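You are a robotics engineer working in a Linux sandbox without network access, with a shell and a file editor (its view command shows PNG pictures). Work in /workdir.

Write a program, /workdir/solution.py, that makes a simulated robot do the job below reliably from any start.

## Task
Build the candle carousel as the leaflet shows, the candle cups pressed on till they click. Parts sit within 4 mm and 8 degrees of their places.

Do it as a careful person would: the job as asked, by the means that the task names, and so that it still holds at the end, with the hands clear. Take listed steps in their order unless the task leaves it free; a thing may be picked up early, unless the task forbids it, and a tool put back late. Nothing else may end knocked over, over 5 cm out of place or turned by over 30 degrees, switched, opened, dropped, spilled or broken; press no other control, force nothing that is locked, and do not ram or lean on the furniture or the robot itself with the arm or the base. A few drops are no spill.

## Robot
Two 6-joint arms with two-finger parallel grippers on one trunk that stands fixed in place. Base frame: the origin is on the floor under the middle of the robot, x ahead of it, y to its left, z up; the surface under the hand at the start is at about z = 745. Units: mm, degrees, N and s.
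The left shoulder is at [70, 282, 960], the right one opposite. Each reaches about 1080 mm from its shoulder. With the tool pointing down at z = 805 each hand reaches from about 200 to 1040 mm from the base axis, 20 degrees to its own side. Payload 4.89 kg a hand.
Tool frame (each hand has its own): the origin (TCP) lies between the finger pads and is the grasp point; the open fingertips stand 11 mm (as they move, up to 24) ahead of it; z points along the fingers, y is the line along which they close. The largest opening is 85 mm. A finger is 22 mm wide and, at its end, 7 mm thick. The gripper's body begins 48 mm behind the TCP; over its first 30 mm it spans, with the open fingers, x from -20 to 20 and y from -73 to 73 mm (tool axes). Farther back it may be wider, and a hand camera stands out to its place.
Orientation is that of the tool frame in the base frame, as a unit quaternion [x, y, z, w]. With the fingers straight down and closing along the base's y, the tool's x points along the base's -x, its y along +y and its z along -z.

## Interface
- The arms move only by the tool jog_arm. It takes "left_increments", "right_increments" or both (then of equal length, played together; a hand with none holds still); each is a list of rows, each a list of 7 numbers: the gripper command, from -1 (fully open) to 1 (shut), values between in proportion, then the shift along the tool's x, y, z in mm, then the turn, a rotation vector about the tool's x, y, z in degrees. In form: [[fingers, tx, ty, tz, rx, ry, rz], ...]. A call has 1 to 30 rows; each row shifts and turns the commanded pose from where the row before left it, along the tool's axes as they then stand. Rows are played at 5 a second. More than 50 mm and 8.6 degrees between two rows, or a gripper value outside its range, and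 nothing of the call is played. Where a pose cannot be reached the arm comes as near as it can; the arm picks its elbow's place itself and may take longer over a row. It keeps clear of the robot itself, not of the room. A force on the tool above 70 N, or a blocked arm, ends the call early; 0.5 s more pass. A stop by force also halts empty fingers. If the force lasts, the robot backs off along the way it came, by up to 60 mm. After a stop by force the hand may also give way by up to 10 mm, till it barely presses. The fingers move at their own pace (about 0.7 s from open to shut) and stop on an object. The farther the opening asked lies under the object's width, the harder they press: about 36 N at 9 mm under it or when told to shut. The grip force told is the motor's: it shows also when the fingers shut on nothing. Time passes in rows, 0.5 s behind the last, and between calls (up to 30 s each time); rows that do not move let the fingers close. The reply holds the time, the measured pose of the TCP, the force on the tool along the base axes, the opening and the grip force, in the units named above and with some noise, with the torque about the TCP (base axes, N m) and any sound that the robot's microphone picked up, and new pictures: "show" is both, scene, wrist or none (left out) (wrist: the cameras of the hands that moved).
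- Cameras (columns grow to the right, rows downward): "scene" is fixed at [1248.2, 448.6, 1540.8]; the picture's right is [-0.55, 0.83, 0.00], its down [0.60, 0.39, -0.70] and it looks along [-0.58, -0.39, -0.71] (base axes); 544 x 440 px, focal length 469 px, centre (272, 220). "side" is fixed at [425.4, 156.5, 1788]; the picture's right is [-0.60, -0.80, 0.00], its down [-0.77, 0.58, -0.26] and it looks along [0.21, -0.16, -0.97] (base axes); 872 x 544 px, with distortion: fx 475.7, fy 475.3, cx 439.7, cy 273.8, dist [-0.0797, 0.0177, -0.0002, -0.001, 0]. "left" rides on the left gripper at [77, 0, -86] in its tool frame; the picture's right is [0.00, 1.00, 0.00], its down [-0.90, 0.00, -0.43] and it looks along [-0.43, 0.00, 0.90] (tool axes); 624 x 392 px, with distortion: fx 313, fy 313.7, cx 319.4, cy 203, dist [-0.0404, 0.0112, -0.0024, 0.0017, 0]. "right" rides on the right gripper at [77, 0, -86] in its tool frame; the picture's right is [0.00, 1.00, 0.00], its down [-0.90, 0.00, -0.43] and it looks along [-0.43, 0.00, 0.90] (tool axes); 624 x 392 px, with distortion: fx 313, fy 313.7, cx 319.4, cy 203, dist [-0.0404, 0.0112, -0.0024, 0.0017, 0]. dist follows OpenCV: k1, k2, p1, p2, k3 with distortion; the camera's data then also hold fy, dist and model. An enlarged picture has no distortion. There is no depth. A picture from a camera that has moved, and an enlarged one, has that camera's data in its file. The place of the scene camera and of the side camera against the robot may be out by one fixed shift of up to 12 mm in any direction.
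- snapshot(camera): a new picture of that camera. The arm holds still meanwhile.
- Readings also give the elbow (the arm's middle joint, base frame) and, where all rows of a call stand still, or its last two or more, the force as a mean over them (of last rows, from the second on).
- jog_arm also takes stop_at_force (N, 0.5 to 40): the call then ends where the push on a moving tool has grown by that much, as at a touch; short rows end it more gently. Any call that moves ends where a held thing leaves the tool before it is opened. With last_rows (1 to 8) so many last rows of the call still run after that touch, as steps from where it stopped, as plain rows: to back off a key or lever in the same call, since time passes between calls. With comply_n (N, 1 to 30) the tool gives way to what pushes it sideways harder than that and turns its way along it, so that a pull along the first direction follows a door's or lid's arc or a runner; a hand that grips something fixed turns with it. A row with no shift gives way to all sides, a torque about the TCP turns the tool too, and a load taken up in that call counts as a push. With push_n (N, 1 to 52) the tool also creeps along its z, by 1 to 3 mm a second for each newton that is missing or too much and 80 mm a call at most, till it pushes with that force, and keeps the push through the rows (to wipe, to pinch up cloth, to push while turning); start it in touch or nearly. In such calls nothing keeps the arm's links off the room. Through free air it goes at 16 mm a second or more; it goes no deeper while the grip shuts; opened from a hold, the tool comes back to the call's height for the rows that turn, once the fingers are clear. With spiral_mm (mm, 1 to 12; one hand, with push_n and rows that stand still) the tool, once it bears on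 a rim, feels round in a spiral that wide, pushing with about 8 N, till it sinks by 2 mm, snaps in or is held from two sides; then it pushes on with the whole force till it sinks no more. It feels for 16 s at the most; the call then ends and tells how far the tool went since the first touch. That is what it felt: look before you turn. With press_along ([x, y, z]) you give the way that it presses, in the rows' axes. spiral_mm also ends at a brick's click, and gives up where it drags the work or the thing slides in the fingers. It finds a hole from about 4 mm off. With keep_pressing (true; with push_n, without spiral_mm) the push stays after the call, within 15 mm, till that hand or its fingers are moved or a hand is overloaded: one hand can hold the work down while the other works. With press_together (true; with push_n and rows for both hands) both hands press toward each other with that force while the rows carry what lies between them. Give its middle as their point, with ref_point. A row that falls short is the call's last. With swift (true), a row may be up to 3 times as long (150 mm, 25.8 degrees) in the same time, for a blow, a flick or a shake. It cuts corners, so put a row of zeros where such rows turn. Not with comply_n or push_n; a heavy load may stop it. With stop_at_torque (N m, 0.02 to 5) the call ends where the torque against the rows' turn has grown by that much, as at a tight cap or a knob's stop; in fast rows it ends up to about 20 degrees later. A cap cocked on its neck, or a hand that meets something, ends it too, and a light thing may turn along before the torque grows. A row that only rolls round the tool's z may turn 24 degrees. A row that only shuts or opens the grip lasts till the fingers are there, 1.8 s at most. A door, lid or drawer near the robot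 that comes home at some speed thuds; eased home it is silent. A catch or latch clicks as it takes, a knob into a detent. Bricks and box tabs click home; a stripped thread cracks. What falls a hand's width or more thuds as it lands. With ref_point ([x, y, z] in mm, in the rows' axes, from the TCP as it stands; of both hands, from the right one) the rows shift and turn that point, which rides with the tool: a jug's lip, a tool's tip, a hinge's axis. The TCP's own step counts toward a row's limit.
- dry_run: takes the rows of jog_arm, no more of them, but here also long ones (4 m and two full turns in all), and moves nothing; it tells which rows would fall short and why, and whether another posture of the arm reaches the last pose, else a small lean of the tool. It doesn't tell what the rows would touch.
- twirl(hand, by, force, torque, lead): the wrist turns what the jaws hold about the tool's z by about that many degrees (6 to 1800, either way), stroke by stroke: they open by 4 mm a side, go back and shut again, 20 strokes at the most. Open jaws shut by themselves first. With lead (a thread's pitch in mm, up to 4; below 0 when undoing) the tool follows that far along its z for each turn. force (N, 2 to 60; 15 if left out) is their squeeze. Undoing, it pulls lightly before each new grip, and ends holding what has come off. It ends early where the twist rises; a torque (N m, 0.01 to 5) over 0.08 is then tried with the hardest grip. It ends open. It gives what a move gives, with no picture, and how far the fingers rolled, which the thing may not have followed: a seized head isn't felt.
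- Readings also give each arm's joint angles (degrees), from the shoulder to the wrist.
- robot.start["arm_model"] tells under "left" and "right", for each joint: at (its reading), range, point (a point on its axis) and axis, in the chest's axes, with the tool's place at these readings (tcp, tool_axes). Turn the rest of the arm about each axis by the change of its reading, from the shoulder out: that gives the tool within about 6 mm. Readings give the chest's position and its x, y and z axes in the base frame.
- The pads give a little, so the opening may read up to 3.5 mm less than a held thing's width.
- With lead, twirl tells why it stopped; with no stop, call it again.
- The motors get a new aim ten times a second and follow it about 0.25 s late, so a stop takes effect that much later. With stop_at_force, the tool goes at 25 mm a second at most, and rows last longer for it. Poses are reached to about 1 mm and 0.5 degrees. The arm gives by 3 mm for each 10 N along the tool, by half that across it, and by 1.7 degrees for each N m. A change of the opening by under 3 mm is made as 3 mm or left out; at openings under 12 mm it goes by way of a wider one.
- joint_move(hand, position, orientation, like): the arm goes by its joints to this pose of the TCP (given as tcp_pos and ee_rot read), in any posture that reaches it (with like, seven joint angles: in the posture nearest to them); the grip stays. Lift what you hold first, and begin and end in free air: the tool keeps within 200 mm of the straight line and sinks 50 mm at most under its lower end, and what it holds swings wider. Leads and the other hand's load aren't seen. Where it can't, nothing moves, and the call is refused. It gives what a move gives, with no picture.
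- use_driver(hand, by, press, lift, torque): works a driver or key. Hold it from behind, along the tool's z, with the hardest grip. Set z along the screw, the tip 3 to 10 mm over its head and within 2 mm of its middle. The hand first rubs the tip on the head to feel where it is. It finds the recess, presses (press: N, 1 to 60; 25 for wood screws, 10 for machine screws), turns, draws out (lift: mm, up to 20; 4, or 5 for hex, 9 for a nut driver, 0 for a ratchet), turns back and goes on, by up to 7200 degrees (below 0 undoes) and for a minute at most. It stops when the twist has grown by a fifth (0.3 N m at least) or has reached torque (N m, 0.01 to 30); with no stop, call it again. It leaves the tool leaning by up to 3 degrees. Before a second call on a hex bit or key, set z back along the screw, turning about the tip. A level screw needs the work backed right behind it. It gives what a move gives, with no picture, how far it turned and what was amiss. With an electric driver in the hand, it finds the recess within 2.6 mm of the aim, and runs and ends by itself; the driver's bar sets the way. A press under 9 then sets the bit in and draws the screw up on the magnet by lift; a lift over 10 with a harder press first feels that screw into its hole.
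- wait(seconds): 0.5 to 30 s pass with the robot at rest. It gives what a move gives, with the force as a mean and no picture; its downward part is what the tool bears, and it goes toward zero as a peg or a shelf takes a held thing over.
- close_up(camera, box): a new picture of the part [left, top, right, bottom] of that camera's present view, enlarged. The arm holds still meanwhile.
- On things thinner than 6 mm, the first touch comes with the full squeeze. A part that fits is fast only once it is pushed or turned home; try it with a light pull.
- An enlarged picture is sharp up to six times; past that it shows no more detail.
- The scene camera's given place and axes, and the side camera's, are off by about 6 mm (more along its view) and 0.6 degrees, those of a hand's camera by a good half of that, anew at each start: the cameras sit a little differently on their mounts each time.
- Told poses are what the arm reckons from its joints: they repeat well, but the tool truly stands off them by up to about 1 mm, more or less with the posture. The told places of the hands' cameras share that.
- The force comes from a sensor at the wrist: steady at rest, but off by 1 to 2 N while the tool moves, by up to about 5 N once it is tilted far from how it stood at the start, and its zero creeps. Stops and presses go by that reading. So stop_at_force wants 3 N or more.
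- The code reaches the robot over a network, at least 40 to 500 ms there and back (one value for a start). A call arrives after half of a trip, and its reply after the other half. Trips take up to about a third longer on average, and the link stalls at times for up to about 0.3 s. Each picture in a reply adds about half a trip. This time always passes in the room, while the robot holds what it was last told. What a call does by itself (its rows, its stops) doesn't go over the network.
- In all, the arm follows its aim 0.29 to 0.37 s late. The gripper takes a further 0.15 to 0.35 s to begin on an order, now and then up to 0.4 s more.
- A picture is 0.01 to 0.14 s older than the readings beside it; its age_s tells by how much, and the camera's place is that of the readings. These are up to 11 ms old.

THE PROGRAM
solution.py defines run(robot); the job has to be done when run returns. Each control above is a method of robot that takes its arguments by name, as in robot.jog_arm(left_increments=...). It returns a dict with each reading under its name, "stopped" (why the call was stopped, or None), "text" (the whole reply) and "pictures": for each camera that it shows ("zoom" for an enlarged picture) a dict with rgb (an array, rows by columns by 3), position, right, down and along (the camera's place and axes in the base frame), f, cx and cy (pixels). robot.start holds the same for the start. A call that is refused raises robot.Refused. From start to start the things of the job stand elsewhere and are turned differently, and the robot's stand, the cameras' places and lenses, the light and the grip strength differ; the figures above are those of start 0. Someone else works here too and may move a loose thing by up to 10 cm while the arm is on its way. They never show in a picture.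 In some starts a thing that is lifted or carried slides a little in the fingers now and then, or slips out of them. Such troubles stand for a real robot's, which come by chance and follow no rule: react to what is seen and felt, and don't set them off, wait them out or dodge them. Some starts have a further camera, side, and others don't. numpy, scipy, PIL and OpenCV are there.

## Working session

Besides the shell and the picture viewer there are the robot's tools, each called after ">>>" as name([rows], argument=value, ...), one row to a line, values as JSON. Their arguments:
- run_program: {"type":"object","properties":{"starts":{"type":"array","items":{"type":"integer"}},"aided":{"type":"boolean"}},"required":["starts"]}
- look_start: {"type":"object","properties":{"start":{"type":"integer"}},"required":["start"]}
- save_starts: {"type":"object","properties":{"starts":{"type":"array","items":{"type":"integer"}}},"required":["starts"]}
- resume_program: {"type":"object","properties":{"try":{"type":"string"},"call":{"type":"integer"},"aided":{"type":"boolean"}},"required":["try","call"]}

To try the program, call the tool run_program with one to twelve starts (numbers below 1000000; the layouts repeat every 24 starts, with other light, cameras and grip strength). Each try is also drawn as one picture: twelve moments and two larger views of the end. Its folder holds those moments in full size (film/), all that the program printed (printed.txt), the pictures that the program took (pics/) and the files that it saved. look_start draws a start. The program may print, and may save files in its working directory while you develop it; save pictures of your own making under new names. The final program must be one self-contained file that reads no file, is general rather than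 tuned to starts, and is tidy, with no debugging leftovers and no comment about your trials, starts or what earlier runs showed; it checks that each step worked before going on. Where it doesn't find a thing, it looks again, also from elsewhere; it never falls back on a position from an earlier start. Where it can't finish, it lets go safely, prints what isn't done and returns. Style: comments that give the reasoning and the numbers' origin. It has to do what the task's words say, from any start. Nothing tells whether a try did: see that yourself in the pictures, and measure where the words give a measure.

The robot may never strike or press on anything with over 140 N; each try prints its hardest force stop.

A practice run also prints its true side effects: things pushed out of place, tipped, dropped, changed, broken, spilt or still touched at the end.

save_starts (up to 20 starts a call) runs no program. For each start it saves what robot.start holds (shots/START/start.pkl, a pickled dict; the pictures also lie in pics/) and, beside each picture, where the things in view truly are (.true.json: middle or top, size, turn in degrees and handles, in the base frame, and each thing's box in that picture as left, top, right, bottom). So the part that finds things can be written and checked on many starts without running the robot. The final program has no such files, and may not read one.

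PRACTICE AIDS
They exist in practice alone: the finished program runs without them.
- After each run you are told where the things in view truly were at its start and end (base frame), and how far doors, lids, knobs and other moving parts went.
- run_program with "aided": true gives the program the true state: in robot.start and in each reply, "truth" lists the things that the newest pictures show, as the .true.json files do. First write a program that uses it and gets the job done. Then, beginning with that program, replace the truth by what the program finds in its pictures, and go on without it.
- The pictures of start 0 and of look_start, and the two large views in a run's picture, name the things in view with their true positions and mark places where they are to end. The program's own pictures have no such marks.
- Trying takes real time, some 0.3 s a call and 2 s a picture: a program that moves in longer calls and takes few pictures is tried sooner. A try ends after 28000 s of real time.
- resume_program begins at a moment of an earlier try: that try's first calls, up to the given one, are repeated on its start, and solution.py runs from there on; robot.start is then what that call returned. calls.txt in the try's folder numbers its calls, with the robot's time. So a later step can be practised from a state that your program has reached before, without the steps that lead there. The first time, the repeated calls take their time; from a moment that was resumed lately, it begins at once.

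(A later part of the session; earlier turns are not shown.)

```bash
cd /workdir && wc -l src/*.py dev/*.py && cat src/a_base.py src/b_shapes.py src/c_parts.py
```

```text
    99 src/a_base.py
   157 src/b_shapes.py
   109 src/c_parts.py
   184 src/d_vision.py
   226 src/e_arm.py
   207 src/f_room.py
   104 src/g_layout.py
   224 src/h_find.py
   195 src/i_plan.py
   316 src/j_bench.py
   281 src/k_job.py
     4 dev/build.py
    67 dev/bundle.py
    16 dev/e1.py
    40 dev/e2.py
    30 dev/e3.py
    38 dev/e4.py
     2 dev/ed.py
    47 dev/explib.py
    22 dev/fake.py
    27 dev/geo.py
    35 dev/geo2.py
    24 dev/geo3.py
    27 dev/geo4.py
    48 dev/kin.py
    64 dev/lib.py
     7 dev/m1.py
    10 dev/sv.py
     8 dev/t1.py
     4 dev/t10.py
     5 dev/t11.py
     5 dev/t12.py
    38 dev/t13.py
    18 dev/t2.py
    15 dev/t3.py
    17 dev/t4.py
    47 dev/t5.py
    21 dev/t6.py
     7 dev/t7.py
    11 dev/t8.py
    16 dev/t9.py
     9 dev/t_mat.py
    15 dev/testkin.py
   110 dev/trace.py
    11 dev/util.py
    29 dev/x1.py
    48 dev/x2.py
    64 dev/x3.py
    80 dev/x4.py
    14 dev/x5.py
    54 dev/xlib.py
  3256 total
import functools
import itertools

import cv2
import numpy as np
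from scipy.spatial import ConvexHull
from scipy.spatial.transform import Rotation

X, Y, Z = np.eye(3)


# ---------------------------------------------------------------------------------------------
# Poses: 4 x 4 matrices, in mm. Angles are in degrees unless a comment says otherwise.
# ---------------------------------------------------------------------------------------------

def norm(v):
    return np.sqrt(np.sum(np.square(v), -1))


def unit(v):
    v = np.asarray(v, float)
    return v / np.maximum(norm(v), 1e-9)[..., None]


def pose(rot=np.eye(3), at=(0, 0, 0)):
    t = np.eye(4)
    t[:3, :3], t[:3, 3] = rot, at
    return t


def shift(v):
    return pose(at=v)


def turn(axis, angle):
    """The pose that turns about an axis through the origin."""
    return pose(cv2.Rodrigues(unit(axis) * np.radians(angle))[0])


def inv(t):
    return pose(t[:3, :3].T, -t[:3, :3].T @ t[:3, 3])


def move(t, points):
    return np.asarray(points, float) @ t[:3, :3].T + t[:3, 3]


def move_each(poses, points):
    """The points as each of a stack of poses moves them."""
    return points @ poses[:, :3, :3].transpose(0, 2, 1) + poses[:, None, :3, 3]


def turn_about(point, axis, angle):
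    return shift(point) @ turn(axis, angle) @ shift(-np.asarray(point, float))


def rotvec(rot):
    """Rotation vector, in radians."""
    return Rotation.from_matrix(rot[..., :3, :3]).as_rotvec()


def angle_between(a, b):
    return np.degrees(np.arccos(np.clip(np.sum(unit(a) * unit(b), -1), -1, 1)))


def swing(a, b):
    """The smallest turn that takes direction a to direction b."""
    axis = np.cross(a, b)
    if norm(axis) < 1e-9:
        axis = np.cross(a, X if abs(unit(a)[0]) < 0.9 else Y)
    return turn(axis, angle_between(a, b))


def heading(v):
    return np.degrees(np.arctan2(v[..., 1], v[..., 0]))


def wrap(angle, period=360.0):
    return (angle + period / 2) % period - period / 2


def ring(radius, angle, z=0.0):
    a = np.radians(angle)
    return np.stack(np.broadcast_arrays(radius * np.cos(a), radius * np.sin(a), z), -1).astype(float)


def skew(v):
    return np.cross(np.eye(3), v)


def nudged(t, step, pivot):
    """Pose t, shifted by step[:3] and turned by step[3:] (radians) about a pivot."""
    rot = cv2.Rodrigues(np.asarray(step[3:], float))[0]
    return pose(rot @ t[:3, :3], rot @ (t[:3, 3] - pivot) + pivot + step[:3])


def offset(t, ref, point=(0, 0, 0)):
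    """How far pose t stands off ref: the shift of one of its points, then the turn in radians."""
    return np.r_[move(t, point) - move(ref, point), rotvec(t[:3, :3] @ ref[:3, :3].T)]


# ---------------------------------------------------------------------------------------------
# Shapes: what is needed of a rigid thing to find it in a picture and to keep clear of it.
# ---------------------------------------------------------------------------------------------

class Shape:
    """A union of convex solids.

    solids: for each, rows (outward normal, distance from the origin).
    edges:  rows (point, tangent, the normals of the two faces that meet there, 1 if it is a crease,
            the radius if they are strips of one curved face). With no crease it shows only on the outline.
    skin:   rows (point, normal) spread over the surface, with the name of its colour in paint.
    """

    def __init__(self, solids, edges, skin, paint):
        self.solids, self.edges, self.skin, self.paint = solids, edges, skin, paint
        self.planes = np.vstack(solids)
        self.starts = np.cumsum([0] + [len(s) for s in solids[:-1]])
        self.points = np.vstack([edges[edges[:, 12] > 0, :3], skin[:, :3]])
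        self.corners = self.points[ConvexHull(self.points).vertices]
        self.low, self.high = self.points.min(0), self.points.max(0)
        self.middle = (self.low + self.high) / 2
        self.radius = norm(self.corners - self.middle).max()

    def __add__(self, other):
        return Shape(self.solids + other.solids, np.vstack([self.edges, other.edges]),
                     np.vstack([self.skin, other.skin]), np.r_[self.paint, other.paint])

    def placed(self, t):
        rot = t[:3, :3].T
        solids = [np.c_[s[:, :3] @ rot, s[:, 3] + s[:, :3] @ rot @ t[:3, 3]] for s in self.solids]
        e = self.edges
        edges = np.c_[move(t, e[:, :3]), e[:, 3:6] @ rot, e[:, 6:9] @ rot, e[:, 9:12] @ rot, e[:, 12:]]
        return Shape(solids, edges, np.c_[move(t, self.skin[:, :3]), self.skin[:, 3:] @ rot], self.paint)

    def distance(self, points):
        """Signed distance from the surface; never too large, a little too small off the corners."""
        heights = self.planes[:, :3] @ points.T - self.planes[:, 3:]
        return np.maximum.reduceat(heights, self.starts).min(0)

    def nearest(self, groups, cap):
        """For each group of points, the distance of the nearest one, or cap if that is less."""
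        group, index = np.nonzero(np.all((groups > self.low - cap) & (groups < self.high + cap), -1))
        least = np.full(len(groups), float(cap))
        if len(group):
            np.minimum.at(least, group, self.distance(groups[group, index]))
        return least

    def hides(self, points, eye, grow=-0.3):
        """Which points have this shape between them and the eye.

        The first 2.5 mm of a ray don't count, so the rim of a bore shows although solids have no bores.
        """
        rays = eye - points
        heights = self.planes[:, :3] @ points.T - self.planes[:, 3:] - grow
        rates = self.planes[:, :3] @ unit(rays).T + 1e-12
        crossing = -heights / rates
        enter = np.maximum.reduceat(np.where(rates < 0, crossing, 2.5), self.starts)
        leave = np.minimum.reduceat(np.where(rates > 0, crossing, norm(rays)), self.starts)
        return (leave > enter).any(0)

    def showing(self, eye):
        """The edges on the outline and the creases between faces turned to the eye.

        Gives their points, their tangents and weights: a crease counts half, as the light may hide it.
        """
        rays = eye - self.edges[:, :3]
        first = np.einsum("ij,ij->i", rays, self.edges[:, 6:9])
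        second = np.einsum("ij,ij->i", rays, self.edges[:, 9:12])
        outline = first * second < 0
        keep = outline | (first > 0) & (self.edges[:, 12] > 0)
        e, first, second, outline = self.edges[keep], first[keep], second[keep], outline[keep]
        # On a curved face the outline runs where the normal is square to the ray, between two strips.
        between = np.where(outline, first / (first - second + 1e-12) - 0.5, 0) * e[:, 13]
        return e[:, :3] + between[:, None] * (e[:, 9:12] - e[:, 6:9]), e[:, 3:6], np.where(outline, 1.0, 0.5)


def along(a, b, step):
    """Points at most a step apart on the line from a to b."""
    n = int(np.ceil(norm(b - a) / step))
    return a + (np.arange(n)[:, None] + 0.5) / n * (b - a)


def edge_rows(points, tangent, first, second, crease, radius=0.0):
    return np.c_[np.hstack(np.broadcast_arrays(points, tangent, first, second)),
                 np.tile([crease, radius], (len(points), 1))]


def lathe(colour, profile, step=1.5):
    """A turned piece. Its profile (radius, height) runs from the bottom, up the outside and in at the top."""
    profile = np.array(profile, float)
    normals = unit(np.diff(profile, axis=0)[:, ::-1] * [1, -1])
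    solids, edges, skin = [], [], []

    def circle(radius, spacing, least):
        n = max(least, int(2 * np.pi * radius / spacing))
        return np.arange(n) * 360 / n

    for a, b, n in zip(profile, profile[1:], normals):
        if b[1] > a[1]:
            sides = ring(n[0], np.arange(0, 360, 15), n[1])
            solids.append(np.vstack([np.c_[sides, np.full(24, n @ a)], [0, 0, -1, -a[1]], [0, 0, 1, b[1]]]))
            az = np.arange(0, 360, 10)
            for r, z in along(a, b, step):
                edges.append(edge_rows(ring(r, az, z), ring(-n[1], az, n[0]),
                                       ring(n[0], az - 5, n[1]), ring(n[0], az + 5, n[1]), 0, r / n[0]))
        if b[1] >= a[1]:
            for r, z in along(a, b, 2 * step):
                az = circle(r, 2 * step, 8)
                skin.append(np.c_[ring(r, az, z), ring(n[0], az, n[1])])
    for (r, z), n1, n2 in zip(profile[1:], normals, normals[1:]):
        az = circle(r, step, 16)
        edges.append(edge_rows(ring(r, az, z), ring(1, az + 90), ring(n1[0], az, n1[1]), ring(n2[0], az, n2[1]),
                               angle_between(n1, n2) > 30))
    skin = np.vstack(skin)
    return Shape(solids, np.vstack(edges), skin, np.full(len(skin), colour))


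def hull(colour, points, step=1.5):
    """The convex piece that has these corners."""
    points = np.array(points, float)
    h = ConvexHull(points)
    edges, skin = [], []
    for i, (face, others) in enumerate(zip(h.simplices, h.neighbors)):
        normal = h.equations[i, :3]
        for k, j in enumerate(others):
            bend = angle_between(normal, h.equations[j, :3])
            a, b = points[np.delete(face, k)]
            if j > i and bend > 0.5:
                edges.append(edge_rows(along(a, b, step), unit(b - a), normal, h.equations[j, :3], bend > 30))
        a, b, c = points[face]
        n = int(np.ceil(norm(np.cross(b - a, c - a)) / (8 * step * step)))
        # Steps of these two irrational lengths spread any number of points evenly over a square.
        uv = (0.3 + np.arange(n)[:, None] * [0.7549, 0.5698]) % 1
        uv = np.where(uv.sum(1, keepdims=True) > 1, 1 - uv, uv)
        skin.append(np.c_[a + uv @ [b - a, c - a], np.tile(normal, (n, 1))])
    skin = np.vstack(skin)
    planes = np.unique(np.round(h.equations * [1, 1, 1, -1], 5) + 0.0, axis=0)
    return Shape([planes], np.vstack(edges), skin, np.full(len(skin), colour))


def corners(xs, ys, zs):
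    return list(itertools.product(xs, ys, zs))


def box(colour, xs, ys, zs, step=1.5):
    return hull(colour, corners(xs, ys, zs), step)


def join(shapes):
    return sum(shapes[1:], shapes[0])


def around(shape, radius, count):
    """Copies of a shape, evenly spaced on a circle; the first stands on the x axis."""
    return join([shape.placed(turn(Z, 360 * k / count) @ shift(radius * X)) for k in range(count)])


# ---------------------------------------------------------------------------------------------
# The kit, the workplace and the gripper. Sizes were measured in enlarged pictures. A part's
# origin is the middle of its underside, as it sits in the carousel, with z up.
# ---------------------------------------------------------------------------------------------

def peg(colour, radius, foot, top):
    return lathe(colour, [(0, foot), (radius, foot), (radius, top - 1), (radius - 1, top), (0, top)])


def tab(foot):
    """The flat peg that takes a vane: 7.5 x 4 mm, 12 high, tapered at the top."""
    return hull("wood", corners((-3.75, 3.75), (-2, 2), (foot, foot + 10))
                + corners((-2.9, 2.9), (-1.2, 1.2), [foot + 11.6]))


def make_vane():
    """A block with an upright slot, and a blade along x that is pitched by 28 degrees."""
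    block = box("beige", (-7.55, 7.55), (-5.55, 5.55), (0, 15))
    mouths = []
    for z, normal, x, y in ((15, Z, 4.05, 2.1), (0, -Z, 4.8, 2.9)):  # The lower mouth has a lead-in.
        rim = np.array([(x, y, z), (-x, y, z), (-x, -y, z), (x, -y, z)])
        mouths += [edge_rows(along(a, b, 1.0), unit(b - a), normal, normal, 1)
                   for a, b in zip(rim, np.roll(rim, 1, 0))]
    block = Shape(block.solids, np.vstack([block.edges, *mouths]), block.skin, block.paint)
    outline = [(7.55, 5.2), (53.9, 17), (56.8, 16.7), (59.3, 15.1), (63.2, 8.9), (65.2, 2.9)]
    blade = hull("beige", [p for x, y in outline for p in corners([x], (-y, y), (-0.85, 0.85))])
    return block + blade.placed(shift(8 * Z) @ turn(X, 28))


PIN_CIRCLE, PEG_CIRCLE, TAB_CIRCLE = 74.0, 33.0, 37.0
BASE_TOP, BUSH_TOP, COLLAR_TOP = 17.9, 39.8, 27.3
SOCKET = [(2.6, 1.4), (4, 0)]  # The chamfered mouth of the hole that goes over a 5 mm peg.

BASE = join([
    lathe("brown", [(0, 0), (93, 0), (93, 10.7), (88, 13.4), (88, BASE_TOP), (0, BASE_TOP)], 3),
    lathe("brass", [(0, BASE_TOP), (8.95, BASE_TOP), (8.95, 38.8), (7.95, BUSH_TOP), (4.1, BUSH_TOP),
                    (2.7, 38.4), (2.7, BASE_TOP)]),
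    around(peg("brass", 2.92, BASE_TOP, 23.8), PIN_CIRCLE, 3)])

SHAPES = {
    "cup": lathe("brass", [(3, 1.4), (4.4, 0), (12.45, 0), (12.45, 4.9), (10.5, 7.05), (10.5, 21), (8.7, 21),
                           (7.25, 19.3), (7.25, 9), (0, 9)]),
    "spindle": lathe("steel", [(0, 0), (1.5, 0), (2.5, 1.5), (2.5, 137), (1, 140), (0, 140)])
    + lathe("brass", [(2.5, 24.2), (7.95, 24.2), (7.95, COLLAR_TOP), (2.5, COLLAR_TOP)]),
    "turntable": lathe("white", [*SOCKET, (46, 0), (46.9, 1), (46.9, 5), (45.9, 6), (9, 6), (9, 23), (8, 24),
                                 (2.6, 24), (2.6, 2)], 2) + around(peg("wood", 2.4, 6, 14.9), PEG_CIRCLE, 3),
    "tree": lathe("wood", [*SOCKET, (8.5, 0), (8.5, 12), (0, 12)])
    + lathe("green", [(8.5, 12), (10.9, 12), (10.9, 20), (8, 24.3), (9.7, 24.9), (5.2, 34.1), (7.1, 34.9),
                      (0.55, 49), (0, 49)]),
    "candle": lathe("red", [(0, 0), (5.9, 0), (6.9, 1), (6.9, 46), (2.45, 56), (0, 56)])
    + lathe("white", [(0, 56), (0.8, 56), (0.8, 61.8), (0, 61.8)]),
    "hub": join([lathe("brown", [*SOCKET, (45, 0), (45.85, 0.9), (45.85, 5), (44.9, 6), (9.9, 6), (9.9, 23.5),
                                 (9.4, 24), (2.4, 24)], 2),
                 peg("brass", 2.4, 24, 32), around(tab(6), TAB_CIRCLE, 6)]),
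    "vane": make_vane(),
    "finial": lathe("brass", [*SOCKET, (8.3, 0), (9, 0.7), (9, 11), (4.65, 14.1), (7.25, 19.2), (0.55, 32), (0, 32)]),
}

KIT = {"cup": 3, "spindle": 1, "turntable": 1, "tree": 3, "candle": 3, "hub": 1, "vane": 6, "finial": 1}
PEG_PERIOD = {"turntable": 120, "hub": 60}

RING = lathe("wood", [(7.3, 0), (14.2, 0), (14.2, 10), (8.3, 10), (7.3, 9), (7.3, 0)])
STAND = box("wood", (-9, 9), (-8, 8), (0, 10)) + tab(10)
HOLDER = lathe("wood", [(0, 0), (9.5, 0), (9.5, 18), (4, 18), (4, 0)])

# The workplace, in the frame of the cutting mat: the origin is the middle of its top, x points away
# from the robot. The empty stands and rings are fixed to the mat; the table stands between two walls.
MAT_THICKNESS = 9.0
TABLE_HEIGHT = 745.0
BASE_ON_MAT = shift([20, 0, 0])
MAT = box("teal", (-150, 150), (-420, 420), (-MAT_THICKNESS, 0), 6)
FIXTURES = ([(RING, shift([-35, y, 0])) for y in (135, 185, 235)]
            + [(STAND, shift([45, side * y, 0])) for side in (-1, 1) for y in (150, 220, 290)]
            + [(HOLDER, shift([-25, -135, 0]))])
TABLE = box("white", (-195, 700), (-590, 570), (-50, -MAT_THICKNESS), 100)
WALLS = join([box("white", (-1500, 900), (-900, -582), (-800, 1200), 200),
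              box("white", (-420, 900), (558, 900), (-800, 1200), 200),
              box("white", (-1500, -420), (650, 900), (-800, 1200), 200)])


def fingertip(opening):
    """How far the fingertips stand ahead of the TCP; they swing on links 57.2 mm long."""
    return -33 + np.sqrt(57.2 ** 2 - (opening / 2 - 5.5) ** 2)


PAD = box("black", (-11, 11), (0, 7.5), (-38, 0), 3)
FINGER = join([PAD, hull("black", corners((-7.5, 7.5), [7.5], (-2, -38)) + corners((-7.5, 7.5), [14], (-6, -38)), 3)])
PALM = join([box("black", (-19.5, 19.5), (-42, 42), (-100, -48), 6),
             lathe("black", [(0, -200), (40, -200), (40, -95), (0, -95)], 8),
             box("black", (66, 98), (-16, 16), (-119, -82), 6),  # the camera
             box("black", (35, 70), (-10, 10), (-122, -95), 6),  # its stalk
             box("black", (-57, -28), (-22, 22), (-123, -84), 6)])


@functools.lru_cache(None)
def fingers(opening):
    """Both fingers with their links, in the tool's frame."""
    y, z = opening / 2, fingertip(opening)
    links = [(y, z - 38), (y + 17, z - 35), (y + 33, z - 44), (y + 33, z - 52),
             (65 + opening / 12, -68 - opening / 4), (58, -80 - opening / 6), (8, -60)]
    side = FINGER.placed(shift([0, y, z])) + hull("black", [(x, *p) for p in links for x in (-19.5, 19.5)], 4)
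    return side + side.placed(turn(Z, 180))


@functools.lru_cache(None)
def gripper(opening):
    return fingers(opening) + PALM
```

```bash
cd /workdir && cat src/d_vision.py src/e_arm.py
```

```text
# ---------------------------------------------------------------------------------------------
# Pictures, and fitting a shape to the edges in them.
# ---------------------------------------------------------------------------------------------

def sample(image, uv):
    """The image at any array of (column, row) places; zero outside."""
    flat = uv.reshape(-1, 2).astype(np.float32)
    count = len(flat)
    flat = np.vstack([flat, np.zeros((256 - count % 256, 2), np.float32)]).reshape(-1, 256, 2)
    values = cv2.remap(image, flat, None, cv2.INTER_LINEAR)
    return values.reshape(-1, *image.shape[2:])[:count].reshape(*uv.shape[:-1], *image.shape[2:])


def tones(rgb):
    """Lightness, red against green and blue against green, as logarithms: shade changes only the first."""
    r, g, b = cv2.split(np.log(rgb.astype(np.float32) + 12))
    return cv2.merge([(r + g + b) / 3, r - g, b - g])


def hidden(points, eye, blockers):
    """Which points have one of these shapes, each at its pose, between them and the eye."""
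    rays = unit(points - eye)
    covered = np.zeros(len(points), bool)
    for shape, t in blockers:
        middle = move(t, shape.middle) - eye
        near = ~covered & (middle @ middle - (rays @ middle) ** 2 < (shape.radius + 1) ** 2)
        if near.any():
            back = inv(t)
            covered[near] = shape.hides(move(back, points[near]), move(back, eye), 0.5)
    return covered


class View:
    """An enlarged (so undistorted) picture. The camera's pose has x to the right, y down and z ahead."""

    def __init__(self, picture, mount=np.eye(4)):
        axes = np.column_stack([picture["right"], picture["down"], picture["along"]])
        self.told = pose(Rotation.from_matrix(axes).as_matrix(), picture["position"])
        self.camera = self.told @ mount
        self.f, self.centre = picture["f"], np.array([picture["cx"], picture["cy"]])
        self.rgb = picture["rgb"]
        self.size = np.array(self.rgb.shape[1::-1])
        self.tool, self.blockers = None, []  # for a hand camera: the tool's pose, and the fingers with their load
        self.tint = np.zeros(3)  # the mat's tones, as this camera gives them
        self.slopes = {}

    @property
    def eye(self):
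        return self.camera[:3, 3]

    def project(self, points):
        q = (points - self.eye) @ self.camera[:3, :3]
        return self.centre + self.f * q[..., :2] / np.maximum(q[..., 2:], 1e-3)

    def rays(self, uv):
        xy = (uv - self.centre) / self.f
        return np.concatenate([xy, np.ones_like(xy[..., :1])], -1) @ self.camera[:3, :3].T

    def at_height(self, uv, z):
        rays = self.rays(np.asarray(uv, float))
        return self.eye + rays * ((z - self.eye[2]) / rays[..., 2:])

    def scale(self, point):
        """Pixels for each mm at that point."""
        return self.f / max(np.dot(point - self.eye, self.camera[:3, 2]), 1.0)

    def sees(self, points, blockers=()):
        """Which points lie in the picture with nothing known in front of them."""
        uv = self.project(points)
        seen = np.all((uv > 2) & (uv < self.size - 3), 1)
        seen[seen] = ~hidden(points[seen], self.eye, [*self.blockers, *blockers])
        return seen

    def slope(self, level):
        """Gradients by column and by row, at a blur of about 2 ** level pixels.

        Lightness counts for less than hue, which plays down shadows and the mat's grid. A step
        of 1 in a tone gives a peak of about 1 at every level.
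        """
        if level not in self.slopes:
            image = self.rgb.astype(np.float32)
            for _ in range(level):
                image = cv2.pyrDown(image)
            image = tones(cv2.GaussianBlur(image, (0, 0), 1.0)) * np.float32([0.8, 1.2, 1.2])
            self.slopes[level] = [cv2.Sobel(image, -1, dx, 1 - dx, scale=0.42) for dx in (1, 0)]
        return self.slopes[level]

    def edge_strength(self, uv, normals, level):
        """From 0 to 1: how clear an edge runs across these normals at these places."""
        gx, gy = (sample(g, uv / 2 ** level) for g in self.slope(level))
        nx, ny = normals[..., :1], normals[..., 1:]
        strength = np.maximum(norm(gx * nx + gy * ny) - 1.2 * norm(gy * nx - gx * ny), 0)
        return strength / (strength + 0.1)


def visible_edges(shape, t, view, blockers=()):
    """The edges that a view shows of a shape at pose t, as rows (point, tangent), and their weights."""
    eye = move(inv(t), view.eye)
    points, tangents, weights = shape.showing(eye)
    index = np.flatnonzero(view.sees(move(t, points), blockers))
    index = index[::len(index) // 800 + 1]
    index = index[~shape.hides(points[index], eye)]
    return np.c_[points, tangents][index], weights[index]


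def match_edges(edges, t, view, reach):
    """Looks up to `reach` mm to both sides of each edge for the nearest clear edge in the picture.

    Gives the points, the direction in space in which each was looked for, how far off the edge
    was found (mm) and how clear it is (0 to 1).
    """
    points, tangents = move(t, edges[:, :3]), edges[:, 3:6] @ t[:3, :3].T
    across = unit(np.cross(points - view.eye, tangents))
    uv = view.project(points)
    run = unit(view.project(points + 0.1 * tangents) - uv)
    normals = run[:, ::-1] * [1, -1]
    rate = np.sum((view.project(points + across) - uv) * normals, 1)
    normals, rate = normals * np.sign(rate)[:, None], np.abs(rate) + 1e-6
    span = max(reach * np.median(rate), 3.0)
    level = int(np.clip(np.log2(span / 6), 0, 3))
    steps = np.linspace(-span, span, 25)
    strength = view.edge_strength(uv[:, None] + steps[:, None] * normals[:, None], normals[:, None], level)
    before, here, after = strength[:, :-2], strength[:, 1:-1], strength[:, 2:]
    merit = np.where((here >= before) & (here > after), here, 0) * np.exp(-2 * (steps[1:-1] / span) ** 2)
    rows, best = np.arange(len(uv)), merit.argmax(1)
    a, b, c = before[rows, best], here[rows, best], after[rows, best]
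    found = steps[best + 1] + span / 12 * np.clip(0.5 * (c - a) / np.maximum(2 * b - a - c, 1e-6), -0.5, 0.5)
    return points, across, found / rate, np.where(merit[rows, best] > 0, b, 0)


def edge_terms(edges, weights, t, view, reach, pivot):
    """One view's normal equations for a shift of the shape and a turn about the pivot.

    The errors of neighbouring edge points go together, so a view counts as 25 separate
    measurements at most, each good to 0.15 mm or 0.7 pixels, or less in the coarse rounds.
    """
    if len(edges) < 6:
        return np.zeros((6, 6)), np.zeros(6)
    points, across, miss, clear = match_edges(edges, t, view, reach)
    noise = max(0.15, 0.7 / view.scale(pivot))
    w = weights * clear ** 2 / (1 + (miss / max(reach / 3, noise)) ** 2)
    w *= min(25 / weights.sum(), 0.3) / max(noise, reach / 8) ** 2
    rows = np.c_[across, np.cross(points - pivot, across)]
    return rows.T @ (rows * w[:, None]), rows.T @ (w * miss)


def belief(shifts, turns, axes=np.eye(4)):
    """The information matrix of a pose that is known to so many mm along, and degrees about, some axes."""
    rot = np.kron(np.eye(2), axes[:3, :3])
    spread = np.r_[np.broadcast_to(shifts, 3), np.radians(np.broadcast_to(turns, 3))]
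    return rot @ np.diag(spread ** -2.0) @ rot.T


def fit(shape, guess, views, prior, reach=3.0, blockers=(), pivot=None, start=None):
    """The pose that lays a shape's edges on those in the views; prior tells how sure the guess is."""
    pivot = shape.middle if pivot is None else pivot
    t = guess if start is None else start
    while True:
        showing = [visible_edges(shape, t, view, blockers) for view in views]
        for _ in range(3):
            point = move(t, pivot)
            info, pull = prior.copy(), prior @ offset(guess, t, pivot)
            for view, (edges, weights) in zip(views, showing):
                h, g = edge_terms(edges, weights, t, view, reach, point)
                info, pull = info + h, pull + g
            t = nudged(t, np.linalg.solve(info, pull), point)
        if reach < 0.7:
            return t
        reach *= 0.6


def support(shape, t, views, blockers=(), slack=0.5):
    """From 0 to 1: how much of a shape's visible edges the views confirm, to within `slack` mm."""
    total = confirmed = 0.0
    for view in views:
        edges, weights = visible_edges(shape, t, view, blockers)
        if len(edges) >= 6:
            within = max(slack, 1.2 / view.scale(move(t, shape.middle)))
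            _, _, miss, clear = match_edges(edges, t, view, 2 * within)
            confirmed += np.sum(weights * np.minimum(clear / 0.6, 1) * np.exp(-(miss / within) ** 4))
            total += weights.sum()
    return confirmed / max(total, 10.0)


# ---------------------------------------------------------------------------------------------
# One arm with its gripper and camera.
# ---------------------------------------------------------------------------------------------

BALL = 45.0  # the radius of the balls that stand for the arm's links


class Kinematics:
    """One arm's joint angles for tool poses, in closed form, from the robot's own arm model.

    The arm swings about an upright axis; shoulder, elbow and first wrist joint work in one
    upright plane; the last two wrist axes cross in the wrist's centre. Only the posture that the
    arm starts in (elbow up, wrist not flipped) is used.
    """

    def __init__(self, model, chest):
        joints = [0, 1, 3, 4, 5, 6]
        self.at = np.array(model["at"])[joints]
        self.limits = np.array(model["range"])[joints]
        p = move(chest, np.array(model["point"])[joints])
        a = np.array(model["axis"])[joints] @ chest[:3, :3].T
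        tool = chest @ pose(np.array(model["tool_axes"]).T, model["tcp"])
        wrist = p[5] + np.dot(p[4] - p[5], a[5]) * a[5]
        self.shoulder = np.array([p[0, 0], p[0, 1], p[1, 2]])
        self.hand = norm(tool[:3, 3] - wrist)
        self.aside = np.dot(wrist - p[0], a[1])
        self.upper = norm(np.cross(p[2] - p[1], a[1]))
        self.fore = norm(np.cross(p[3] - p[2], a[1]))
        self.link = abs(np.dot(wrist - p[3], a[4]))
        self.signs = np.array([np.sign(a[0, 2]), 1, 1, 1, np.sign(np.dot(a[4], np.cross(a[1], Z))),
                               -np.sign(np.dot(a[5], tool[:3, 2]))])
        self.zero = np.zeros(6)
        self.zero = self.at - self.solve(tool[None])[0][0]

    def solve(self, tools):
        """Joint angles (nan where out of reach) and the centres of balls that cover forearm and wrist."""
        z, x = tools[:, :3, 2], tools[:, :3, 0]
        wrist = tools[:, :3, 3] - self.hand * z
        v = wrist - self.shoulder
        v[norm(v[:, :2]) < 260] = np.nan  # Nearer than this, the arm has to swing too fast to follow.
        with np.errstate(invalid="ignore"):
            azimuth = heading(v) - np.degrees(np.arcsin(self.aside / norm(v[:, :2])))
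            out, side = ring(1, azimuth), ring(1, azimuth + 90)
            link = unit(np.cross(z, side))
            joint = wrist - self.link * link
            r, h = np.sum((joint - self.shoulder) * out, 1), joint[:, 2] - self.shoulder[2]
            bend = np.arccos((r * r + h * h - self.upper ** 2 - self.fore ** 2) / (2 * self.upper * self.fore))
        lean = np.arctan2(r, h) - np.arctan2(self.fore * np.sin(bend), self.upper + self.fore * np.cos(bend))
        pitch = np.arctan2(link[:, 2], np.sum(link * out, 1))
        yaw = np.arcsin(np.clip(np.sum(z * side, 1), -1, 1))
        roll = np.arctan2(np.sum(np.cross(link, x) * z, 1), -np.sum(link * x, 1))
        q = np.column_stack([azimuth, np.degrees([lean, bend, lean + bend + pitch, yaw, roll]).T])
        q = q * self.signs + self.zero
        q[:, 5] = wrap(q[:, 5])
        # The forearm runs beside the wrist; the wrist's motor housing stands out to 187 mm on that side.
        outer = -np.sign(self.aside) * side
        elbow = self.shoulder + self.upper * (np.sin(lean)[:, None] * out + np.cos(lean)[:, None] * Z) + 8 * outer
        housing = joint + (187 - BALL) * outer
        balls = [elbow + k * (housing - elbow) for k in np.linspace(0, 1, 7)]
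        balls += [joint + 70 * outer, joint - 15 * link, wrist - 50 * link, wrist - 15 * z, wrist + 40 * z]
        return q, np.stack(balls, 1)

    def usable(self, q):
        """Inside the joints' ranges, with the elbow not quite stretched and the wrist not folded."""
        with np.errstate(invalid="ignore"):
            return (np.all((q > self.limits[:, 0] + 3) & (q < self.limits[:, 1] - 3), 1) & (q[:, 2] > 12)
                    & (q[:, 3] > 5) & (np.abs(q[:, 4] - 90) < 72))

    def glide(self, a, b):
        """A straight move in small steps, without a. The last joint turns evenly, so it stays in its range."""
        first, last = self.solve(np.array([a, b]))[0][:, 5]
        turning = abs(last - first) + angle_between(a[:3, 2], b[:3, 2])
        run = b[:3, 3] - a[:3, 3]
        count = int(np.ceil(max(norm(run) / 13, np.nan_to_num(turning) / 3.5, 1)))
        parts = np.arange(1, count + 1) / count
        path = np.array([pose((swing(a[:3, 2], a[:3, 2] + k * (b[:3, 2] - a[:3, 2])) @ a)[:3, :3], a[:3, 3] + k * run)
                         for k in parts])
        rolls = self.signs[5] * (self.solve(path)[0][:, 5] - first - parts * (last - first))
        return [t @ turn(Z, roll) for t, roll in zip(path, np.nan_to_num(rolls))]


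DOWN = pose(np.diag([-1.0, 1.0, -1.0]))  # fingers down, the camera on the robot's side
# The hand camera in the tool's frame, as the robot's description gives it.
CAMERA = pose(np.column_stack([Y, np.cross(unit([-0.431, 0, 0.902]), Y), unit([-0.431, 0, 0.902])]), [77, 0, -86])


def between(a, b, step=40.0, angle=8.0):
    """The poses of a straight, evenly turning move from a to b, without a."""
    spin = rotvec(b[:3, :3] @ a[:3, :3].T)
    run = b[:3, 3] - a[:3, 3]
    n = int(max(1, np.ceil(norm(run) / step), np.ceil(np.degrees(norm(spin)) / angle)))
    return [pose(cv2.Rodrigues(spin * k / n)[0] @ a[:3, :3], a[:3, 3] + run * k / n) for k in range(1, n + 1)]


def thinned(start, path):
    """As few of a path's poses as keep each row within 45 mm and 8.3 degrees (the robot allows 50 and 8.6)."""
    rows = [start]
    for here, ahead in zip(path, path[1:]):
        step = offset(ahead, rows[-1])
        if norm(step[:3]) > 45 or np.degrees(norm(step[3:])) > 8.3:
            rows += between(rows[-1], here, 45, 8.3)
    return rows[1:] + between(rows[-1], path[-1], 45, 8.3)


def leaning(azimuth, tilt, yaw):
    """The tool pointing down, turned by `yaw` and then tipped by `tilt` toward a compass direction."""
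    return turn(ring(1, azimuth - 90), tilt) @ turn(Z, yaw) @ DOWN


def zoom_box(camera, lens, points, margin=1.15):
    """The part of a camera's picture that holds these points; at least a sixth, which is still sharp."""
    q = move(inv(camera), points)
    uv = [lens["cx"], lens["cy"]] + lens["f"] * q[:, :2] / np.maximum(q[:, 2:], 1)
    size = np.array(lens["rgb"].shape[1::-1], float)
    low, high = np.clip(uv.min(0), 0, size), np.clip(uv.max(0), 0, size)
    half = size / 2 * np.clip(np.max(margin * (high - low) / size), 1 / 6, 1)
    middle = np.clip((low + high) / 2, half, size - half)
    return [int(round(v)) for v in (*(middle - half), *(middle + half))]


class Setback(Exception):
    """Something went otherwise than planned. near: where a part may have gone astray."""

    def __init__(self, text, near=None):
        super().__init__(text)
        self.near = near


class Arm:
    def __init__(self, robot, name):
        self.robot, self.name = robot, name
        start = robot.start
        chest = pose(np.array(start["chest axes"]).T, start["chest position"])
        self.kin = Kinematics(start["arm_model"][name], chest)
        self.lens = start["pictures"][name]
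        self.mount = np.eye(4)  # how the camera truly sits, against how it is told to
        self.bias = np.zeros(3)  # added to this arm's told places, so that both arms agree on where things are
        self.tint = np.zeros(3)
        self.read(start)
        self.aim, self.doubt = self.at, np.ones(2)
        self.asked = self.opening
        self.held = None  # the thing in the fingers, and its pose in the tool's frame
        self.grasp = None  # the grasp that it was taken with
        self.way_out = None  # while the hand is in among things: the pose in free air that it can go straight to

    def read(self, reply):
        def value(key):
            return np.array(reply[f"{self.name}_{key}"], float)
        self.at = pose(Rotation.from_quat(value("ee_rot")).as_matrix(), value("tcp_pos") + self.bias)
        self.force = value("force")
        self.opening = float(value("grip_width"))
        self.stopped = reply.get("stopped")
        self.text = reply.get("text", "")

    def jog(self, path, opening=None, **options):
        """Plays a list of tool poses, one to a row. Tells whether the tool got to the end."""
        if opening is not None:
            self.asked = opening
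        grip = float(np.clip(1 - self.asked / 42.5, -1, 1))
        for first in range(0, len(path), 30):
            poses = [self.aim, *path[first:first + 30]]
            steps = [inv(a) @ b for a, b in zip(poses, poses[1:])]
            rows = [[grip, *s[:3, 3].tolist(), *np.degrees(rotvec(s)).tolist()] for s in steps]
            self.read(self.robot.jog_arm(**{f"{self.name}_increments": rows}, **options))
            self.track(poses[0], poses[-1])
            # The pads give by up to 3.5 mm, so a smaller opening than that means empty fingers.
            if self.held and ("left the tool" in self.text or self.opening < self.grasp.width - 3.7):
                lost, self.held = self.held[0], None
                raise Setback(f"a {lost.kind} has slipped out of the fingers", self.at[:3, 3])
            if self.stopped or norm(offset(self.at, poses[-1])[:3]) > 8:
                return False
        return True

    def track(self, begun, sent):
        """Keeps the pose that the robot is commanded to, from which the next rows count.

        The arm settles up to 0.5 mm and 0.25 degrees off that pose, so each reading is only
        averaged in. After a touch the robot keeps to the rows' line; after any other stop it starts
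        anew from the measured pose.
        """
        run = sent[:3, 3] - begun[:3, 3]
        if self.stopped and "row's line" in self.text:
            sent = shift(np.dot(self.at[:3, 3] - sent[:3, 3], unit(run)) * unit(run)) @ sent
        elif self.stopped or "out of reach" in self.text:
            self.aim, self.doubt = self.at, np.array([0.3, 0.3])
            return
        # Variances in units of a reading's own. A doubt about the axes grows into one about the place.
        self.doubt += [0.05 + self.doubt[1] * (norm(run) / 100) ** 2, 0.02]
        gain = self.doubt / (self.doubt + 1)
        self.aim, self.doubt = nudged(sent, offset(self.at, sent) * np.repeat(gain, 3), sent[:3, 3]), gain

    def go(self, goal, step=40.0, **options):
        return self.jog(between(self.aim, goal, step), **options)

    def creep(self, goal, force=8.0, step=5.0):
        """A slow move that ends at a touch. Tells whether the tool got to the goal."""
        return self.go(goal, step, stop_at_force=force)

    def withdraw(self):
        """Leaves a tight place the way that was found to be free."""
        goal, self.way_out = self.way_out, None
        if goal is not None and not (self.creep(goal, 15) or self.creep(goal, 25)):
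            self.way_out = goal
            raise Setback("the hand is caught on its way out")

    def grip(self, opening):
        """Opens or shuts the fingers and waits for them."""
        self.jog([self.aim] * 3, opening)

    def camera(self, tool):
        return tool @ CAMERA @ self.mount

    def look(self, points=None):
        """A picture of these points, or of all that the camera sees."""
        width, height = self.lens["rgb"].shape[1::-1]
        area = [0, 0, width, height] if points is None else zoom_box(self.camera(self.at), self.lens, points)
        picture = self.robot.close_up(camera=self.name, box=area)["pictures"]["zoom"]
        view = View({**picture, "position": picture["position"] + self.bias}, self.mount)
        view.tool = view.told @ inv(CAMERA)  # told with more digits than the tool's own reading
        view.tint = self.tint
        view.blockers = [(fingers(round(self.opening)), view.tool)]
        if self.held:
            view.blockers.append((self.held[0].shape, view.tool @ self.held[1]))
        return view
```

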